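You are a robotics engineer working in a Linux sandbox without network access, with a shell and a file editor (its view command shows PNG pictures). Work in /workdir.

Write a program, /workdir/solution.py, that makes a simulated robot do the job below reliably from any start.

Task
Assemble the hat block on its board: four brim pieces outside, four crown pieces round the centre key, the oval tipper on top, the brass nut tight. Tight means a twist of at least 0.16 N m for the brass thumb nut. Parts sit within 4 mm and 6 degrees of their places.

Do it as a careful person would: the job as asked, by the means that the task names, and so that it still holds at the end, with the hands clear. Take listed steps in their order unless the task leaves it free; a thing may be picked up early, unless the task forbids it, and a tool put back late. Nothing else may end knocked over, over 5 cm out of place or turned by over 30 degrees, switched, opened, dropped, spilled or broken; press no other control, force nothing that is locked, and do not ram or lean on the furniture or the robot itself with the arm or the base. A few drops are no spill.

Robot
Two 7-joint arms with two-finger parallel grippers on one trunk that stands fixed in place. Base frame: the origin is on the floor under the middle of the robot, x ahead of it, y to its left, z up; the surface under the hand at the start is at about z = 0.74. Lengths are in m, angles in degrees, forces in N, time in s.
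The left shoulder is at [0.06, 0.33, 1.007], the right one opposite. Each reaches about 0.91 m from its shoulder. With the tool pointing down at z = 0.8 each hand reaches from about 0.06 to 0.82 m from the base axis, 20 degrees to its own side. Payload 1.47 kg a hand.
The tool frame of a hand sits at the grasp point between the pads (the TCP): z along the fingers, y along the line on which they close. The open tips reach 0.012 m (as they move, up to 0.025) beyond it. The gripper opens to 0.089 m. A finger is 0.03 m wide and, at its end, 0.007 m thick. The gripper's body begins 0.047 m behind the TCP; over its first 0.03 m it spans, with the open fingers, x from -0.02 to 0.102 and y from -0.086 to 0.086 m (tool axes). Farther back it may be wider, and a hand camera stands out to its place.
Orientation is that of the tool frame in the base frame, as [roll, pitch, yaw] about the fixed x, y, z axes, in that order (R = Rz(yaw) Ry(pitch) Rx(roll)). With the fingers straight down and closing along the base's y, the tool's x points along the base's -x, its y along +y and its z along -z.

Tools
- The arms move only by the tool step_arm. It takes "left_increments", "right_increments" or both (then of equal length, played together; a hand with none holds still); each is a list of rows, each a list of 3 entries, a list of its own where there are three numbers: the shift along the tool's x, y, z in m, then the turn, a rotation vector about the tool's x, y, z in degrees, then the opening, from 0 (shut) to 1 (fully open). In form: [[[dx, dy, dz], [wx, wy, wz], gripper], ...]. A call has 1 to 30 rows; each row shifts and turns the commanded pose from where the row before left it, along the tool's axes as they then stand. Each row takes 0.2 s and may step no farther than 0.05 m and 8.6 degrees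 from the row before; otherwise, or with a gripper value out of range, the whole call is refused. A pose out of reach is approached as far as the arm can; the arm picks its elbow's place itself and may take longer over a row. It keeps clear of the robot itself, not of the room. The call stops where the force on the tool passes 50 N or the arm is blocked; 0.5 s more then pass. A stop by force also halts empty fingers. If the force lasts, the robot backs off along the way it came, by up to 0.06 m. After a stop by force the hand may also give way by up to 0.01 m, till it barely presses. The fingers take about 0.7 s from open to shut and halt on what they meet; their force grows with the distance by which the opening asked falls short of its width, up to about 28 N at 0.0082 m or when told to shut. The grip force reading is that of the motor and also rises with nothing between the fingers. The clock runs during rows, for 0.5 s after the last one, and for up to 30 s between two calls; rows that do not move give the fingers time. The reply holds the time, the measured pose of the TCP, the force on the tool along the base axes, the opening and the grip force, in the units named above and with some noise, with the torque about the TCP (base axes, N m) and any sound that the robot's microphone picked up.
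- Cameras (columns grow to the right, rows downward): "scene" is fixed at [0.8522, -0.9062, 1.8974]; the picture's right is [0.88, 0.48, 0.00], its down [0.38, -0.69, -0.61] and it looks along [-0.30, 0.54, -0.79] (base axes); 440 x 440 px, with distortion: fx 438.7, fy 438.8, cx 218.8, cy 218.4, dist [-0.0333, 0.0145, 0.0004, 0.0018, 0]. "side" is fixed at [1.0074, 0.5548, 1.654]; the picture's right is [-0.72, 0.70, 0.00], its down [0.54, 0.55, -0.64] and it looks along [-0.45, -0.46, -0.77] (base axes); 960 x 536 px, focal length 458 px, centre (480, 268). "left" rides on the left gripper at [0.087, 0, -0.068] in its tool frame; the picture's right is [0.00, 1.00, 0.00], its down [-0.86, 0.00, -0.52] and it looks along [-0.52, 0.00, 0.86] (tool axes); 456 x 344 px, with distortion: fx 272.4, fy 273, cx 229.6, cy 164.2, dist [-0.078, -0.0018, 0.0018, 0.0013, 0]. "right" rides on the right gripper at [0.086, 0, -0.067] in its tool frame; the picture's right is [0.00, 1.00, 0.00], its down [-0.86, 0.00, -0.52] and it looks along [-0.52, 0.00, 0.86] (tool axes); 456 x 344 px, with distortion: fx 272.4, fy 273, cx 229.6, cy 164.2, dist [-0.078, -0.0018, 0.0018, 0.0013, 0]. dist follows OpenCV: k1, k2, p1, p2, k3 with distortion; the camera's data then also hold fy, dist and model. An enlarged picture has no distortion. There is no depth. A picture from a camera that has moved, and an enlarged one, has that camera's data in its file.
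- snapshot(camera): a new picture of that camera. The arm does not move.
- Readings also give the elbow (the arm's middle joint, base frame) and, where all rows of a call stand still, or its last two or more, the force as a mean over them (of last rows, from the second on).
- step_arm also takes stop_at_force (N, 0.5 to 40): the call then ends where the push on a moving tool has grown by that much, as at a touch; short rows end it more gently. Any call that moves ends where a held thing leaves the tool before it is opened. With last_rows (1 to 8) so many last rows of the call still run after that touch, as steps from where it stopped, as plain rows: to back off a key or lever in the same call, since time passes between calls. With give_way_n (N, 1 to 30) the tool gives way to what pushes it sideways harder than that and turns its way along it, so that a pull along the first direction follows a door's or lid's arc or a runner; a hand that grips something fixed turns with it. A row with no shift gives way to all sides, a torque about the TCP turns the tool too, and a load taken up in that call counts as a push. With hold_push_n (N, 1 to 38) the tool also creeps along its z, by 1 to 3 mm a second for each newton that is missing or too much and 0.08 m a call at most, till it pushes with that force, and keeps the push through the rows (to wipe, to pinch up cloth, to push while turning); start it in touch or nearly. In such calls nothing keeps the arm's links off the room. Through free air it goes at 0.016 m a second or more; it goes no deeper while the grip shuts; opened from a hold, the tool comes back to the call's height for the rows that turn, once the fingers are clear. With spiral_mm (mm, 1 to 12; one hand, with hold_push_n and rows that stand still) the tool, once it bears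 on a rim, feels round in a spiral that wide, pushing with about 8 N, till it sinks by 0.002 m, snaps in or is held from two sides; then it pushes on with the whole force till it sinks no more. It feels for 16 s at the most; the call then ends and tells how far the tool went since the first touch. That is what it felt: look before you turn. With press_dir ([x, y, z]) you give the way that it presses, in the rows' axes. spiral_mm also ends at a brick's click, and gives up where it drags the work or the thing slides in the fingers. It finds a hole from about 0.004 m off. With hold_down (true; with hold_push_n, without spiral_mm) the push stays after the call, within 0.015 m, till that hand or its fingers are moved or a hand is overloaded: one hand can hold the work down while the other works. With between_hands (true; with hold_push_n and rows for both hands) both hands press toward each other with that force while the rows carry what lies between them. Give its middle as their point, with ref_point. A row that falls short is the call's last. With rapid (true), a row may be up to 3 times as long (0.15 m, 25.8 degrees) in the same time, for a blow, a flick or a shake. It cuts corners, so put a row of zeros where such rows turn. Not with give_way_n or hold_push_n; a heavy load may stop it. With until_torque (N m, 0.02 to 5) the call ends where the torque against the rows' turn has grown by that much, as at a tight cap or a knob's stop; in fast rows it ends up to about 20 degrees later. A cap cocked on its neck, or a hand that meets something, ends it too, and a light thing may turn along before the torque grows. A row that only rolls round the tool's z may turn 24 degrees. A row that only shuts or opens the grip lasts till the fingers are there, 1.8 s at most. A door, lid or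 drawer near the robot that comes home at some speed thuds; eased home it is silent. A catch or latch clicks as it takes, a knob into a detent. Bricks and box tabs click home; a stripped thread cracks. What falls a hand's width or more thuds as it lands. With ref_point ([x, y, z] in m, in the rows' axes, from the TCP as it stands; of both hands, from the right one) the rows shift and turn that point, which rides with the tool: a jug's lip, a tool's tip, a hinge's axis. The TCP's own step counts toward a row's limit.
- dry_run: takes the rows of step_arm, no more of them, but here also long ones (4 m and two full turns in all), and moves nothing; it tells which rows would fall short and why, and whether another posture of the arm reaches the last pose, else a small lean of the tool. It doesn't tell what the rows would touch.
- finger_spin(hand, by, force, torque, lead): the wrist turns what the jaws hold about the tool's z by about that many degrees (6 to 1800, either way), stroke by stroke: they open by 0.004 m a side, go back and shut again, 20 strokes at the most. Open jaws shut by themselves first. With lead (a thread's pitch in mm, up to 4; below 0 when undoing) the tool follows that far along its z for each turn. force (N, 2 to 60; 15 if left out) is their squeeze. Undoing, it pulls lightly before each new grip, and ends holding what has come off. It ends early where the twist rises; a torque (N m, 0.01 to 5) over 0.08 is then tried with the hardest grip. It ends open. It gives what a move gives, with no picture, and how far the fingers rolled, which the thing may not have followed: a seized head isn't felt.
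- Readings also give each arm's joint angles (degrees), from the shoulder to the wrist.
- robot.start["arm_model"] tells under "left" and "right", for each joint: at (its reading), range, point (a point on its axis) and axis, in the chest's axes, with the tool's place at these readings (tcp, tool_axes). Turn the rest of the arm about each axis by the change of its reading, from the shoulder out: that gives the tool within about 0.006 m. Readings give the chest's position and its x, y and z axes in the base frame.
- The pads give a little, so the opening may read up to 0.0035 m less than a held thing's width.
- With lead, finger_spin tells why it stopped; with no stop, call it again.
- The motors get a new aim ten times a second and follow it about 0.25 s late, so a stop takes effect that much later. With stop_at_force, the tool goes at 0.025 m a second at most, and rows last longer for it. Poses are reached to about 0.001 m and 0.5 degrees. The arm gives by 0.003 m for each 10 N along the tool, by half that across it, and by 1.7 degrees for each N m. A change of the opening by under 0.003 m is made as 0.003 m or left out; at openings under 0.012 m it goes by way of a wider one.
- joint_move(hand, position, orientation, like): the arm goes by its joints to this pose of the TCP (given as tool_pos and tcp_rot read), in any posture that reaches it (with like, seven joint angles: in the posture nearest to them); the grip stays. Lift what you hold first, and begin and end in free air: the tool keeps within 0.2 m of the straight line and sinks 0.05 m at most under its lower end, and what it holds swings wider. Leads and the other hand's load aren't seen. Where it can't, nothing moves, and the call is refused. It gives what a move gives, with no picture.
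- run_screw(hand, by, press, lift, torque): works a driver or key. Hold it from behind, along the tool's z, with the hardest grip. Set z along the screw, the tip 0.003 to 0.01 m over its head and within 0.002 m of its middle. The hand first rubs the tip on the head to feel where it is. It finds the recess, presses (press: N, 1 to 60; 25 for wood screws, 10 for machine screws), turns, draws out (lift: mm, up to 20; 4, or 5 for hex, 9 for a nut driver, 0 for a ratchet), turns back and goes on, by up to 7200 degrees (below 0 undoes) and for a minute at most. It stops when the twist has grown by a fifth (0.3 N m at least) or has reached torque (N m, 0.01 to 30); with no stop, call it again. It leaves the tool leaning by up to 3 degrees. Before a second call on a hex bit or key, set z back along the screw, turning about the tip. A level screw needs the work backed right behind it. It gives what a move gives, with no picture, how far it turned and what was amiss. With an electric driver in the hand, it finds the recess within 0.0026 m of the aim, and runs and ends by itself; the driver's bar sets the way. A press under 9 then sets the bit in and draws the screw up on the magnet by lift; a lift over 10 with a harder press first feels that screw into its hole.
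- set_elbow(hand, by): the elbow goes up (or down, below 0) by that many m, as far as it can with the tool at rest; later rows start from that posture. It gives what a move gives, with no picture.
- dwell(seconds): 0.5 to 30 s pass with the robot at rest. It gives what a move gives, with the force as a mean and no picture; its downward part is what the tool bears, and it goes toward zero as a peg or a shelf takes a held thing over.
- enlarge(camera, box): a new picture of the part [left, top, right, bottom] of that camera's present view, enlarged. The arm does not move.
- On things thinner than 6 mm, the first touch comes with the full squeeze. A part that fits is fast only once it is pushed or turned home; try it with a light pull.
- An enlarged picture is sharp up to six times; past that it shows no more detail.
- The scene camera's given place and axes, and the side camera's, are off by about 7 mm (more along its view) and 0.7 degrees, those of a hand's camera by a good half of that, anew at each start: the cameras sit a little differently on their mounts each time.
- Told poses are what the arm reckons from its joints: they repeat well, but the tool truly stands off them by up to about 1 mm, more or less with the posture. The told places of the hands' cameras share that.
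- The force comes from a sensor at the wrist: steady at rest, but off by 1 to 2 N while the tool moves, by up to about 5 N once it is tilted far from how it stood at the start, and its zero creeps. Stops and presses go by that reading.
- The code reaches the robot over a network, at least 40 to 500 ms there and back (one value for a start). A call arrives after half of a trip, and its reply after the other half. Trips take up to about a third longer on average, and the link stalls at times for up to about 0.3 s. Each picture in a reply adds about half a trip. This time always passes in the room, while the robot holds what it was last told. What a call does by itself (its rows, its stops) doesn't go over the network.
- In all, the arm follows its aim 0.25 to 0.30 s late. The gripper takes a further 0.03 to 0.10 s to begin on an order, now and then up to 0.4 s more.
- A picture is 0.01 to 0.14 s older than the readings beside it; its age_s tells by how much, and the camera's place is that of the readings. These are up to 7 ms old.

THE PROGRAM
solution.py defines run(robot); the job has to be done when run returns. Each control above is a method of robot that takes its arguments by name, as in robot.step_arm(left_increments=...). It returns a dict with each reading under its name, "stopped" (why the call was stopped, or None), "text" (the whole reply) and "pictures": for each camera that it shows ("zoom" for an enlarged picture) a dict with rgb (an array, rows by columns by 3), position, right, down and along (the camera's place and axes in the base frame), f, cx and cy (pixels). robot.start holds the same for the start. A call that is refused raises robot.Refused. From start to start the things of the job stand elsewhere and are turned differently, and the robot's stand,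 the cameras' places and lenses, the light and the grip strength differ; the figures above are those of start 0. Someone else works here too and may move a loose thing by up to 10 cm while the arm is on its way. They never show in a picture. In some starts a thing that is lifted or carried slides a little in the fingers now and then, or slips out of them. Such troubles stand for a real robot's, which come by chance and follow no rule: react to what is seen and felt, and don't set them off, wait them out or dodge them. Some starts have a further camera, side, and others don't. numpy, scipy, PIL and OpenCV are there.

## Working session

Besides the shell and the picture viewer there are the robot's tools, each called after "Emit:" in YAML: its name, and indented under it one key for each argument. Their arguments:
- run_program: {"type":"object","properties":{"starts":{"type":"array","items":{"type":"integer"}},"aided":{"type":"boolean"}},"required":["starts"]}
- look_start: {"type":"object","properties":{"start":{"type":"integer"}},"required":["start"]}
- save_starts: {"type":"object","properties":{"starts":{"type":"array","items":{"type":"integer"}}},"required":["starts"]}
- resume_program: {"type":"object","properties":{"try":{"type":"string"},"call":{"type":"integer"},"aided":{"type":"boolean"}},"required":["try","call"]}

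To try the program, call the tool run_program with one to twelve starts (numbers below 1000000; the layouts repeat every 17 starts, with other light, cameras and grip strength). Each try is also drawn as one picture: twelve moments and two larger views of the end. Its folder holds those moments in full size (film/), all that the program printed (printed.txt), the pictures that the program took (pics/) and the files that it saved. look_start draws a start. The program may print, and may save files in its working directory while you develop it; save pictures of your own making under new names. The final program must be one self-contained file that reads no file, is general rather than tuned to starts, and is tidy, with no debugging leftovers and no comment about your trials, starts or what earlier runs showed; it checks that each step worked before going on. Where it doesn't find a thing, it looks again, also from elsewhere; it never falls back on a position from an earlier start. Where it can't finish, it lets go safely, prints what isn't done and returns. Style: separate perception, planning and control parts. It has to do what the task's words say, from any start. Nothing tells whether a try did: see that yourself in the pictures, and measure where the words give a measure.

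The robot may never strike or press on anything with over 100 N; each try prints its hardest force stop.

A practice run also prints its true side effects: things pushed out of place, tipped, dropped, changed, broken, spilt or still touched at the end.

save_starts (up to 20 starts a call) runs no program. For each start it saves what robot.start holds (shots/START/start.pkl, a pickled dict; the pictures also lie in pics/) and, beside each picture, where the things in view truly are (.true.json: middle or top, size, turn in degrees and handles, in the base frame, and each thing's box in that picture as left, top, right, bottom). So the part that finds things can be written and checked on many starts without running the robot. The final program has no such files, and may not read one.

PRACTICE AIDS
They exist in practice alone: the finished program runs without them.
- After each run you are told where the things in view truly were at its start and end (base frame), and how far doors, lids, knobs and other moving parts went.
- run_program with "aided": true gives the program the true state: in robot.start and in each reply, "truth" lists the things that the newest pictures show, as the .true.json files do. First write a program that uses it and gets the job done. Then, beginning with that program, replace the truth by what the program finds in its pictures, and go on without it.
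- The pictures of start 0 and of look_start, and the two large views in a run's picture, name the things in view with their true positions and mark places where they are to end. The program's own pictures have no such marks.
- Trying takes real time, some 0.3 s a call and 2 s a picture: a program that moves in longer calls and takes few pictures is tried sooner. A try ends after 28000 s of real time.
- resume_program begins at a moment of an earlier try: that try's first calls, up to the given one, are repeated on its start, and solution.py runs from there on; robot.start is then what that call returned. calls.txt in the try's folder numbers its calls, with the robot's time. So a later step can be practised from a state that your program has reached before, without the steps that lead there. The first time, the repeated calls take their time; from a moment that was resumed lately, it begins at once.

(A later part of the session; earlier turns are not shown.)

```bash
cd /workdir && wc -l src/* && cat src/0_head.py src/1_geometry.py
```

```text
   32 src/0_head.py
  348 src/1_geometry.py
  619 src/2_perception.py
  372 src/3_planning.py
  214 src/4_control.py
  342 src/5_job.py
 1927 total
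"""Assembles the hat block: brim pieces, crown pieces, centre key, tipper and thumb nut.

The file has five parts: geometry (models of the things and of the gripper), perception
(finding and measuring them in pictures), planning (grips, paths and viewpoints), control
(moving the arms) and the job itself. Lengths are in metres and poses are 4x4 matrices.
"""
import copy
import itertools
from collections import Counter
from functools import cached_property, lru_cache, partial

import cv2
import numpy as np
from scipy.ndimage import gaussian_filter1d
from scipy.optimize import minimize
from scipy.spatial import ConvexHull
from scipy.spatial.transform import Rotation

MM = 0.001
DEG = np.pi / 180
UP = np.array([0.0, 0.0, 1.0])
HANDS = ("left", "right")
TABLE_Z = 0.74


class Trouble(Exception):
    """A step did not work; the scene has to be looked at again before going on."""


class Impasse(Exception):
    """The job cannot be finished."""


# ======================================================================================
# Geometry
# ======================================================================================

def unit(v):
    return v / np.maximum(np.linalg.norm(v, axis=-1, keepdims=True), 1e-12)


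def wrap(angle):
    return (angle + np.pi) % (2 * np.pi) - np.pi


def make_pose(position=(0, 0, 0), turn=(0, 0, 0)):
    """The pose with this position and rotation vector."""
    pose = np.eye(4)
    pose[:3, :3] = cv2.Rodrigues(np.array(turn, float))[0]
    pose[:3, 3] = position
    return pose


def flat_pose(x, y, z, yaw):
    return make_pose((x, y, z), (0, 0, yaw))


def inverse(pose):
    result = np.eye(4)
    result[:3, :3] = pose[:3, :3].T
    result[:3, 3] = -pose[:3, :3].T @ pose[:3, 3]
    return result


def apply(pose, points):
    return np.asarray(points) @ pose[:3, :3].T + pose[:3, 3]


def shifted(pose, shift):
    return make_pose(shift) @ pose


def turned(pose, turn, pivot):
    """The pose turned by a rotation vector (base axes) about a point."""
    return make_pose(pivot, turn) @ make_pose(-np.asarray(pivot)) @ pose


def turn_between(start, end):
    """The rotation vector, in base axes, that turns one pose's axes into the other's."""
    return Rotation.from_matrix(end[:3, :3] @ start[:3, :3].T).as_rotvec()


def trued(pose):
    """The pose with its axes made square again, so that rounding errors do not build up."""
    return make_pose(pose[:3, 3], turn_between(np.eye(4), pose))


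def pose_gap(first, second):
    """The distance and the angle between two poses."""
    return (np.linalg.norm(first[:3, 3] - second[:3, 3]),
            np.linalg.norm(turn_between(first, second)))


def yaw_of(pose):
    return np.arctan2(pose[1, 0], pose[0, 0])


def lean_of(pose):
    return np.arccos(np.clip(pose[2, 2], -1, 1))


def tool_pose(position, yaw, pitch=0.0, roll=0.0):
    """A downward tool with its camera side towards yaw; pitch swings the fingers that way."""
    return (make_pose(position, (0, 0, yaw)) @ make_pose(turn=(np.pi, 0, 0))
            @ make_pose(turn=(0, pitch, 0)) @ make_pose(turn=(roll, 0, 0)))


def split_turn(pose):
    """A downward tool's yaw, and the rotation vector (tool axes) that tilts it from upright."""
    axis = np.cross(-UP, pose[:3, 2])
    tilt = make_pose(turn=unit(axis) * np.arctan2(np.linalg.norm(axis), -pose[2, 2]))
    upright = inverse(tilt) @ pose
    return yaw_of(upright), upright[:3, :3].T @ turn_between(np.eye(4), tilt)


def oval(a, b, count=72, span=None, power=2.0):
    """Points on a (super)ellipse, all round or over a span of its parameter."""
    t = np.linspace(*span, count) if span else np.arange(count) * 2 * np.pi / count
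    c, s = np.cos(t), np.sin(t)
    return np.c_[a * np.sign(c) * abs(c) ** (2 / power), b * np.sign(s) * abs(s) ** (2 / power)]


def rectangle(a, b):
    return np.array([[a, b], [-a, b], [-a, -b], [a, -b]], float)


def level(outline, z):
    """An outline given in millimetres, as points in metres at that height."""
    return np.c_[outline, np.full(len(outline), z)] * MM


def loft(rings, below=-UP, above=UP):
    """The edges of a surface through closed rings: both ends and both neighbouring normals."""
    here = np.array(rings)
    ahead = np.roll(here, -1, axis=1)
    sides = unit(np.cross(ahead[1:] - here[:-1], here[1:] - ahead[:-1]))
    size = (1,) + here.shape[1:]
    faces = np.concatenate([np.broadcast_to(below, size), sides, np.broadcast_to(above, size)])
    round_edges = np.stack([here, ahead, faces[:-1], faces[1:]], axis=2)
    up_edges = np.stack([here[:-1], here[1:], sides, np.roll(sides, 1, axis=1)], axis=2)
    return np.r_[round_edges.reshape(-1, 4, 3), up_edges.reshape(-1, 4, 3)]


def split_edges(edges, longest):
    counts = np.ceil(np.linalg.norm(edges[:, 1] - edges[:, 0], axis=1) / longest).astype(int)
    result = np.repeat(edges, counts, axis=0)
    step = (result[:, 1] - result[:, 0]) / np.repeat(counts, counts)[:, None]
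    result[:, 0] += step * np.concatenate([np.arange(count) for count in counts])[:, None]
    result[:, 1] = result[:, 0] + step
    return result


class Solid:
    """A union of convex hulls, for clearances and lines of sight."""

    def __init__(self, clouds, spacing=4 * MM):
        hulls = [ConvexHull(np.reshape(cloud, (-1, 3))) for cloud in clouds]
        self.planes = [np.unique(hull.equations.round(6), axis=0) for hull in hulls]
        self.corners = [hull.points[hull.vertices] for hull in hulls]
        self.vertices = np.concatenate(self.corners)
        self.low, self.high = self.vertices.min(axis=0), self.vertices.max(axis=0)
        self.middle = (self.low + self.high) / 2
        self.radius = np.linalg.norm(self.vertices - self.middle, axis=1).max()
        self.skin = self._skin(hulls, spacing)

    @staticmethod
    def _skin(hulls, spacing):
        points = [hull.points[hull.vertices] for hull in hulls]
        for triangle in (t for hull in hulls for t in hull.points[hull.simplices]):
            count = int(np.ptp(triangle, axis=0).max() / spacing * 1.5) + 1
            i, j = np.triu_indices(count + 1)
            points.append(np.c_[i, j - i, count - j] @ triangle / count)
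        points = np.concatenate(points)
        return points[np.unique(np.round(points / spacing), axis=0, return_index=True)[1]]

    def distance(self, points):
        """How far the points are outside at least; negative inside."""
        return np.min([(points @ p[:, :3].T + p[:, 3]).max(axis=1) for p in self.planes], axis=0)

    def hides(self, points, eye, grow):
        """Which points the solid, grown by a margin, hides from the eye."""
        hidden = np.zeros(len(points), bool)
        rays = points - eye
        miss = np.linalg.norm(np.cross(unit(rays), self.middle - eye), axis=1)
        near = np.flatnonzero(miss < self.radius + max(grow, 0))
        for planes in self.planes if len(near) else ():
            speed = rays[near] @ planes[:, :3].T
            speed[speed == 0] = 1e-12
            crossing = (grow - planes[:, :3] @ eye - planes[:, 3]) / speed
            enters = np.where(speed < 0, crossing, 0).max(axis=1)
            leaves = np.where(speed > 0, crossing, 1).min(axis=1)
            hidden[near] |= np.maximum(enters, 0) < np.minimum(leaves, 1)
        return hidden


class Shape(Solid):
    """A kind of thing. Its frame is at the middle of its underside, turned as on the board."""

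    def __init__(self, name, colour, edges, clouds, seat=(0, 0, 0), period=360):
        super().__init__(clouds)
        self.name, self.colour = name, colour
        self.seat, self.period = np.array(seat) * MM, period * DEG
        self.edges = split_edges(edges, 6 * MM)
        start, end, first, second = self.edges.transpose(1, 0, 2)
        self.creased = (first * second).sum(axis=1) < np.cos(35 * DEG)
        self.convex = (np.cross(first, second) * (end - start)).sum(axis=1) < 1e-9
        self.height = self.high[2]


FLOOR, LIP_TOP, SPINDLE_TOP = 20.3, 27.3, 154.0
THREAD_START, THREAD_LEAD = 8.7, 1.25
CROWN_PROFILE = ((0, 1.0), (25, 0.998), (50, 0.99), (70, 0.961), (84, 0.901), (94, 0.802), (100, 0.66))
BRIM_INNER, BRIM_WIDTH = np.array([102.6, 86.6]), 49.9


def board_shape():
    def lip(a, b, width):
        profile = ((width, FLOOR), (width, LIP_TOP - 1), (width - 1, LIP_TOP), (1, LIP_TOP),
                   (0, LIP_TOP - 1), (0, FLOOR))
        rings = [level(oval(a + out, b + out, 96), z) for out, z in profile]
        return loft(rings, below=UP)[:96 * len(rings)]

    def rod(*profile):
        return [level(oval(radius, radius, 24), z) for radius, z in profile]

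    spindle = rod((4, FLOOR + 8), (4, SPINDLE_TOP - 1), (3, SPINDLE_TOP))
    edges = np.r_[lip(153.55, 137.55, 4.25)[96:], lip(98, 82, 3.55), loft(spindle)[24:]]
    plate = [level(oval(159, 143, 32), z) for z in (0, LIP_TOP)]
    return Shape("board", "dark", edges, [plate, spindle], period=180)


def brim_shape(name, span, seat):
    def rings(count):
        def band(inset, z):
            outer = oval(*(BRIM_INNER + BRIM_WIDTH - inset), count, span)
            inner = oval(*(BRIM_INNER + inset), count, span)
            return level(np.r_[outer, inner[::-1]] - seat, z)
        return np.array([band(0, 0), band(0, 20), band(3, 23)])

    count = int((span[1] - span[0]) / (14 * DEG)) + 2
    coarse = rings(count)
    clouds = [coarse[:, [i, i + 1, -1 - i, -2 - i]] for i in range(count - 1)]
    return Shape(name, "red", loft(rings(25)), clouds, (*seat, FLOOR))


def crown_shape(name, outline, seat):
    def rings(count):
        return [level(outline(97 * s, 81 * s, count) - seat, z) for z, s in CROWN_PROFILE]
    return Shape(name, "wood", loft(rings(25)), [rings(11)], (*seat, FLOOR))


def long_crown_outline(a, b, count):
    end = np.arcsin(27.5 / b)
    return oval(a, b, count, (end, np.pi - end))


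def short_crown_outline(a, b, count):
    end = np.arcsin(27 / b)
    return np.r_[oval(a, b, count // 2, (-end, end)), [[30.5, 27], [30.5, -27]]]


def key_shape():
    body = [level(rectangle(30, 27), z) for z in (0, 100)]
    tenon = [level(rectangle(14.8, 10.8), z) for z in (100, 117)]
    bore = loft([level(oval(4.6, 4.6, 24), z) for z in (117, 110)], below=UP)[:24]
    edges = np.r_[loft(body), loft(tenon, below=UP), bore]
    return Shape("centre key", "wood", edges, [body, tenon], (0, 0, FLOOR), 180)


def tipper_shape():
    def rings(count):
        profile = ((0, 0), (0, 12.5), (1.8, 17.5), (5.8, 20.9))
        return [level(oval(62 - inset, 26 - inset, count, power=2.66), z) for inset, z in profile]
    slot = loft([level(rectangle(15.6, 11.6), z) for z in (20.9, 0)], below=UP)[:4]
    return Shape("tipper", "red", np.r_[loft(rings(72)), slot], [rings(20)], (0, 0, FLOOR + 100), 180)


def nut_shape():
    def rings(count):
        profile = ((19.2, 5.3), (19.2, 17.8), (16.5, 20.6))
        return [level(oval(radius, radius, count), z) for radius, z in profile]
    collar = level(oval(15, 15, 16), 0)
    return Shape("thumb nut", "brass", loft(rings(48)), [[collar, *rings(16)]], (0, 0, FLOOR + 121), 10)


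def hat_shape():
    brim = [level(oval(132, 132, 20), z) for z in (0, 16)]
    crown = [level(oval(97, 97, 20), z) for z in (0, 106)]
    return Shape("hat", "purple", loft(brim), [brim, crown], period=10)


BOARD = board_shape()
LONG_BRIM = brim_shape("long brim piece", (34.02 * DEG, 145.98 * DEG), (0, 100))
SHORT_BRIM = brim_shape("short brim piece", (-33.48 * DEG, 33.48 * DEG), (120, 0))
SHORT_CROWN = crown_shape("short crown piece", short_crown_outline, (62, 0))
LONG_CROWN = crown_shape("long crown piece", long_crown_outline, (0, 51))
KEY = key_shape()
TIPPER = tipper_shape()
NUT = nut_shape()
HAT = hat_shape()
PARTS = (LONG_BRIM, LONG_BRIM, SHORT_BRIM, SHORT_BRIM, SHORT_CROWN, SHORT_CROWN,
         LONG_CROWN, LONG_CROWN, KEY, TIPPER, NUT)
FLAT_SIDED = (SHORT_CROWN, KEY)

FULL_GAP = 0.089
PAD_HALF_WIDTH = 0.015
CAMERA_IN_TOOL = np.array([0.087, 0.0, -0.068])
CAMERA_LEAN = 31.1 * DEG
CAMERA_SIGHT = np.array([-np.sin(CAMERA_LEAN), 0, np.cos(CAMERA_LEAN)])


def tip_reach(gap):
    """How far the fingertips stand beyond the TCP; they swing forward as they shut."""
    return np.sqrt(0.055 ** 2 - (gap / 2 - 0.009) ** 2) - 0.03004


def gripper_solid(gap):
    return _gripper_solid(round(gap / (2 * MM)) * 2)


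@lru_cache(maxsize=None)
def _gripper_solid(gap):
    def slab(*points):
        return np.array([(s * x, y, z) for x, y, z in points for s in (1, -1)]) * MM

    pad, tip = gap / 2, tip_reach(gap * MM) / MM
    bend = (73 + 0.38 * (gap - 55), -53 - 0.2 * (gap - 55))
    pivot = [(7, pad + 31, tip - 56), (7, pad + 22, tip - 66)]
    finger = slab((15.3, pad, tip), (15.3, pad + 7.5, tip), (9.5, pad + 13.5, tip - 9),
                  (15.3, pad, tip - 39), (15.3, pad + 7.5, tip - 39), *pivot)
    inner_link = slab((14.5, pad + 5, tip - 40), (14.5, pad + 16.5, tip - 42), (14.5, 18, -60), (14.5, 32, -60))
    outer_link = slab(*pivot, (7, *bend), (7, 50, -80))
    palm = np.r_[level(oval(19, 47, 16, power=4), -47), level(oval(22, 52.5, 16, power=4), -56),
                 level(oval(37, 50, 16, power=3), -150)]
    wrist = [level(oval(48, 56, 12), z) for z in (-150, -260)]
    box = [level(rectangle(13, 16) - (42, 0), z) for z in (-79, -122)]
    camera = np.r_[level(rectangle(6, 14) + (96, 0), -62), level(rectangle(19, 14) + (91, 0), -75),
                   level(rectangle(19, 14) + (91, 0), -102)]
    stalk = slab((8, 84, -86), (8, 90, -98), (8, 30, -116), (8, 30, -132))[:, [1, 0, 2]]
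    jaws = [part * (1, side, 1) for part in (finger, inner_link, outer_link) for side in (1, -1)]
    solid = Solid(jaws + [palm, wrist, box, camera, stalk], spacing=3 * MM)
    solid.skin = solid.skin[solid.skin[:, 2] > -0.125]
    solid.in_view = solid.corners[:len(jaws) + 1]
    return solid


class Thing:
    """A thing in the scene, at its last measured pose."""

    def __init__(self, shape, pose):
        self.shape, self.pose = shape, pose

    @property
    def middle(self):
        return apply(self.pose, self.shape.middle)

    @property
    def corners(self):
        return apply(self.pose, self.shape.vertices)

    @property
    def skin(self):
        return apply(self.pose, self.shape.skin)

    def offset_from(self, pose):
        """How far the thing's middle is from where that pose would have it, and how far it is turned."""
        turns = np.arange(0, 2 * np.pi - 0.01, self.shape.period)
        angle = min(pose_gap(self.pose, pose @ flat_pose(0, 0, 0, turn))[1] for turn in turns)
        return np.linalg.norm(self.middle - apply(pose, self.shape.middle)), angle

    def distance(self, points, limit=0.03):
        """The least distance of any of the points from the thing, up to a limit."""
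        local = apply(inverse(self.pose), points)
        near = ((local > self.shape.low - limit) & (local < self.shape.high + limit)).all(axis=1)
        return min(limit, self.shape.distance(local[near]).min()) if near.any() else limit

    def hides(self, points, eye, grow):
        to_local = inverse(self.pose)
        return self.shape.hides(apply(to_local, points), apply(to_local, eye), grow)
```

```bash
cd /workdir && cat src/5_job.py
```

```text
# ======================================================================================
# The job
# ======================================================================================

class Job:
    """Finds the parts and mounts them one by one, looking again whenever something is amiss."""

    PATIENCE = 10
    NUDGES = np.array([(0, 0, 0), (0, 0, 0), (0.8, 0, 0), (-0.8, 0, 0), (0, 0.8, 0), (0, -0.8, 0)]) * MM

    def __init__(self, robot):
        self.rig, self.scene = Rig(robot), Scene()
        self.arm, self.grip = self.rig.arms["right"], None
        self.failures = Counter()
        self.rounds = 0
        self.tight = False

    def work(self):
        """Goes on step by step until the nut is tight, taking stock anew after each trouble."""
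        self.get_bearings()
        setbacks = Counter()
        while not self.tight:
            try:
                if setbacks:
                    self.take_stock()
                self.inspect()
                while not self.tight:
                    self.advance()
            except Trouble as trouble:
                setbacks[len(self.scene.mounted)] += 1
                if setbacks[len(self.scene.mounted)] > self.PATIENCE:
                    raise Impasse(trouble) from None
                print(f"Looking again, because {trouble}.")

    def advance(self):
        shapes = self.unmounted()
        if not shapes:
            self.tighten()
            return
        move = self.plan(shapes[0])
        self.arm, self.grip = self.rig.arms[move.hand], move.grip
        self.failures[move.hand, move.grip] += 1
        self.take(move)
        if move.seating:
            self.seat(move.goal)
        else:
            self.put_down(move.goal)
        self.failures.clear()

    def unmounted(self):
        shapes = list(PARTS)
        for thing in self.scene.mounted:
            shapes.remove(thing.shape)
        return shapes

    def finish(self):
        """Leaves the hands empty and clear of the work, and says what is not done."""
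        steps = [self.put_aside] * 3 + [partial(self.rig.park, arm) for arm in self.rig.arms.values()]
        for step in steps:
            try:
                step()
            except Trouble as trouble:
                print(f"While clearing away, {trouble}.")
        for shape in self.unmounted():
            print(f"Not done: a {shape.name} is not on the board.")
        print("The hat block is assembled and its nut is tight." if self.tight else "Not done: the nut is not tight.")

    # Looking

    def survey(self):
        views = [view for hand in HANDS for view in self.rig.tour(hand, survey_views(hand, self.rounds))]
        self.rounds += 1
        return views

    def get_bearings(self):
        """Calibrates the hands' cameras on the things on the table and finds those things."""
        views = self.survey()
        for arm in self.rig.arms.values():
            arm.camera.tint = table_tint([view for view in views if view.camera is arm.camera])
        calibrate(views, guess_things(views, [LONG_BRIM, LONG_CROWN, SHORT_BRIM] * 2), (12, 9, 6, 4, 3, 2))
        self.scene.update(views)
        calibrate(views, self.scene.things, (3, 2, 1.5, 1))
        if set(self.scene.missing()) - {HAT}:
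            self.search()

    def look_around(self, point):
        """Looks at the table round a point from three sides. Returns whether the board's place is known."""
        arm = self.arm
        return self.scene.update(self.rig.tour(arm.hand, views_around(arm.hand, point, bool(arm.load))), arm.held())

    def search(self):
        """Looks over the whole table, each time from other places, until the board and the next part are found."""
        for _ in range(3):
            board_known = self.scene.update(self.survey())
            missing = Counter(self.scene.missing())
            lacking = [shape for shape in self.unmounted()[:1] if missing[shape] == self.unmounted().count(shape)]
            if board_known and not lacking:
                return
        raise Impasse(f"the {lacking[0].name if board_known else BOARD.name} was not found")

    def take_stock(self):
        """Frees the hand and finds out where everything is now."""
        point = self.arm.pose[:3, 3]
        self.put_aside()
        if not self.look_around(point) or set(self.scene.missing()) - {HAT}:
            self.search()

    def inspect(self, newest=None):
        """Checks from above that the board is where it was and that the parts on it are in their places."""
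        scene = self.scene
        self.arm.travel(overview(self.arm.hand, scene))
        views = self.arm.look(newest and newest.corners)
        if not scene.measure_assembly(views, turn=1 if newest else 3, newest=newest):
            raise Trouble("the board is not where it was")
        for thing in scene.mounted:
            sure = sureness(views, thing, scene.things)
            covered = thing.shape is KEY and thing is not scene.mounted[-1]
            if not covered and sure is not None and sure < (0.35 if thing is newest else 0.2):
                scene.mounted.remove(thing)
                raise Trouble(f"the {thing.shape.name} is not seen in its seat")
        if newest and (np.array(scene.misfit(newest)) > (3 * MM, 4 * DEG)).any():
            scene.mounted.remove(newest)
            scene.loose.append(newest)
            raise Trouble(f"the {newest.shape.name} does not sit well")

    def plan(self, shape):
        if not any(thing.shape is shape for thing in self.scene.loose):
            self.search()
        move = next(filter(None, possible_moves(self.scene, shape, self.failures)), None)
        if not move:
            self.failures.clear()
            self.scene.loose = [thing for thing in self.scene.loose if thing.shape is not shape]
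            raise Trouble(f"no way was found to take the {shape.name}")
        return move

    # Handling

    def take(self, move):
        """Looks at the part from close by, grips it and lifts it."""
        arm, thing, grip = self.arm, move.thing, move.grip
        approach = approach_height(thing.shape)
        above = shifted(thing.pose @ grip.pose, approach * UP)
        arm.travel(above)
        arm.set_gap(FULL_GAP)
        arm.glide(([above] + rise(arm.hand, above))[-1])
        sure = self.scene.measure_loose(arm.look(), thing)
        if sure is not None and sure < LOOSE_SURE:
            raise Trouble(f"the {thing.shape.name} is not where it was")
        arm.set_gap(move.opening)
        arm.descend(shifted(thing.pose @ grip.pose, approach * UP))
        if (self.scene.measure_loose(arm.look(), thing, spread=0.4) or 0) < LOOSE_SURE:
            raise Trouble(f"the {thing.shape.name} is not where it was")
        arm.creep(shifted(thing.pose @ grip.pose, (approach - 0.012) * UP))
        arm.creep(thing.pose @ grip.pose)
        arm.set_gap(0)
        if abs(arm.gap + 1.5 * MM - grip.width) > 5 * MM:
            arm.set_gap(move.opening)
            raise Trouble(f"the fingers did not close on the {thing.shape.name} as they should")
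        self.scene.loose.remove(thing)
        arm.load = Thing(thing.shape, inverse(arm.pose) @ thing.pose)
        arm.glide(shifted(arm.aim, 0.02 * UP))

    def check_load(self, views):
        """Measures how the part lies in the fingers. Returns whether it was made out there."""
        held, = self.arm.held()
        if measure_held(views, held, self.arm.pose, self.scene.things) < 0.35:
            return False
        self.arm.load.pose = inverse(self.arm.pose) @ held.pose
        return True

    def present_grip(self):
        return Grip(inverse(self.arm.load.pose), self.grip.width, 0)

    def aim(self, goal):
        """Measures the part and the board from where the hand stands. Returns the seat, or None if the board has gone."""
        arm, shape = self.arm, self.arm.load.shape
        views = arm.look(np.r_[Thing(shape, goal).corners, arm.held()[0].corners])
        if not self.check_load(views):
            raise Trouble(f"the {shape.name} is not seen in the fingers")
        if not self.scene.measure_assembly(views, arm.held()):
            return None
        seat = self.nearest_seat(goal)
        if not can_seat(arm.hand, shape, self.present_grip(), seat, self.scene, margin=-1.5 * MM):
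            raise Trouble(f"the {shape.name} has to be gripped anew")
        return snug_pose(self.scene, shape, seat)

    def nearest_seat(self, goal):
        return min(self.scene.free_seats(self.arm.load.shape), key=lambda seat: sum(pose_gap(seat, goal)))

    def hover(self, goal):
        """Carries the part to just above its seat, following the board if that was moved. Returns the seat."""
        arm, shape = self.arm, self.arm.load.shape
        for _ in range(3):
            for go in (arm.travel, arm.descend):
                go(way_in(shape, goal)[0] @ inverse(arm.load.pose))
                seat = self.aim(goal)
                if seat is None:
                    break
                goal = seat
            else:
                return goal
            print("The board is not where it was.")
            if not self.look_around(self.scene.board.middle) or not arm.load:
                break
            goal = self.nearest_seat(goal)
        raise Trouble("the board is not where it was")

    def seat(self, goal):
        """Lowers the part in the hand into its seat, trying a little to each side if it does not go in."""
        arm, shape = self.arm, self.arm.load.shape
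        goal = self.hover(goal)
        for nudge in self.NUDGES:
            top, *way = way_in(shape, goal @ make_pose(nudge))
            ready = shifted(top, -2 * MM * UP) @ inverse(arm.load.pose)
            arm.creep(ready)
            arm.square_up(ready)
            self.lower(way)
            self.check_load(arm.look())
            held, = arm.held()
            heights = held.corners[:, 2] - Thing(shape, way[-1]).corners[:, 2]
            if heights.mean() < 2.5 * MM and heights.max() < 5 * MM:
                self.leave_seated(Thing(shape, flat_pose(*held.pose[:2, 3], goal[2, 3], yaw_of(held.pose))))
                return
            print(f"The {shape.name} did not go in; trying again.")
            arm.glide(arm.toward(top))
            goal = self.aim(goal)
            if goal is None:
                raise Trouble("the board is not where it was")
        raise Trouble(f"the {shape.name} would not go into its seat")

    def lower(self, way):
        """Follows the way in until the part rests on something.

        A part that goes over a peg is first pressed harder, in case it only rubs, and then feels for the peg.
        """
        arm, found = self.arm, np.zeros(3)

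        def stuck():
            return arm.load.shape in (KEY, TIPPER, NUT) and arm.held()[0].pose[2, 3] > way[-1][2, 3] + 1.8 * MM

        for pose in [*way[:-1], shifted(way[-1], -3 * MM * UP)]:
            pose = shifted(pose, found)
            if arm.toward(pose)[2, 3] > arm.pose[2, 3] + 2 * MM or not arm.feel(arm.toward(pose), 1.5 * MM, 4):
                continue
            if stuck() and not arm.feel(arm.toward(pose), 1.2 * MM, 9):
                continue
            if not (stuck() and arm.wiggle()):
                return
            found += (arm.held()[0].pose - pose)[:3, 3] * (1, 1, 0)

    def leave_seated(self, thing):
        """Lets go of a part in its seat and checks it. The nut is given its first turns instead."""
        self.scene.mounted.append(thing)
        if thing.shape is NUT:
            thing.pose = shifted(thing.pose, THREAD_START * MM * UP)
            self.arm.spin(360)
            return
        self.arm.let_go(RELEASE_SPARE)
        self.arm.creep(shifted(self.arm.aim, approach_height(thing.shape) * UP))
        self.inspect(thing)

    def put_down(self, place):
        """Stands the part in the hand on the table."""
        arm, shape = self.arm, self.arm.load.shape
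        arm.travel(shifted(place @ inverse(arm.load.pose), 0.02 * UP))
        self.check_load(arm.look())
        tool = place @ inverse(arm.load.pose)
        arm.descend(shifted(tool, 0.05 * UP))
        if not arm.feel(shifted(tool, 0.01 * UP)):
            arm.feel(shifted(tool, -0.02 * UP), 1.5 * MM, 4)
        self.scene.add([Thing(shape, place)])
        arm.let_go(6 * MM)
        arm.creep(shifted(arm.aim, approach_height(shape) * UP))

    def put_aside(self):
        """Puts down what a trouble has left in the hand, if possible where it can be taken anew."""
        arm = self.arm
        if arm.load:
            arm.ascend()
            self.check_load(arm.look())
            shape, grip = arm.load.shape, self.present_grip()
            place = handy_place(self.scene, arm.hand, shape, grip)
            if place is None:
                place = next(places_to_put(self.scene, arm.hand, shape, grip), None)
            if place is None:
                spot = free_places(self.scene, shape, SHOULDERS[arm.hand] + (0.4, 0, 0))[0]
                place = flat_pose(*spot, TABLE_Z, heading_of(arm.hand, spot) - split_turn(grip.pose)[0])
            self.put_down(place)

    def nut_height(self):
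        """Measures how far the nut still has to go down the spindle."""
        nut = self.scene.mounted[-1]
        height = self.scene.measure_nut(self.arm.look(nut.corners))
        if height is None:
            self.scene.mounted.remove(nut)
            raise Trouble("the nut is not on the spindle")
        return height

    def reach_for_nut(self):
        """Sets the open jaws round the nut on the spindle."""
        arm, nut = self.arm, self.scene.mounted[-1]
        near = np.linalg.norm(arm.pose[:3, 3] - nut.middle) < 0.04
        position = nut.pose[:3, 3] + self.grip.pose[2, 3] * UP
        tool = tool_pose(position, split_turn(arm.pose)[0] if near else heading_of(arm.hand, position))
        if not near:
            arm.travel(tool)
            arm.set_gap(0.06)
            arm.descend(tool)
        elif pose_gap(arm.pose, tool)[0] > MM:
            arm.creep(tool)

    def tighten(self):
        """Runs the nut down until it is tight, measuring after each spell of turning how far it has come."""
        arm = self.arm
        self.reach_for_nut()
        for _ in range(6):
            height = self.nut_height()
            self.reach_for_nut()
            if arm.spin(int(np.clip(360 * height / (THREAD_LEAD * MM) + 700, 700, 1300))):
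                break
        else:
            raise Trouble("the nut does not get tight")
        if self.nut_height() > 2.5 * MM:
            arm.spin(-720)
            arm.set_gap(0.06)
            raise Trouble("the nut bound before it was down")
        arm.set_gap(0.06)
        arm.creep(shifted(arm.aim, approach_height(NUT) * UP))
        self.inspect()
        self.tight = True


def run(robot):
    job = Job(robot)
    try:
        job.work()
    except Impasse as impasse:
        print(f"Giving up, because {impasse}.")
    finally:
        job.finish()
```

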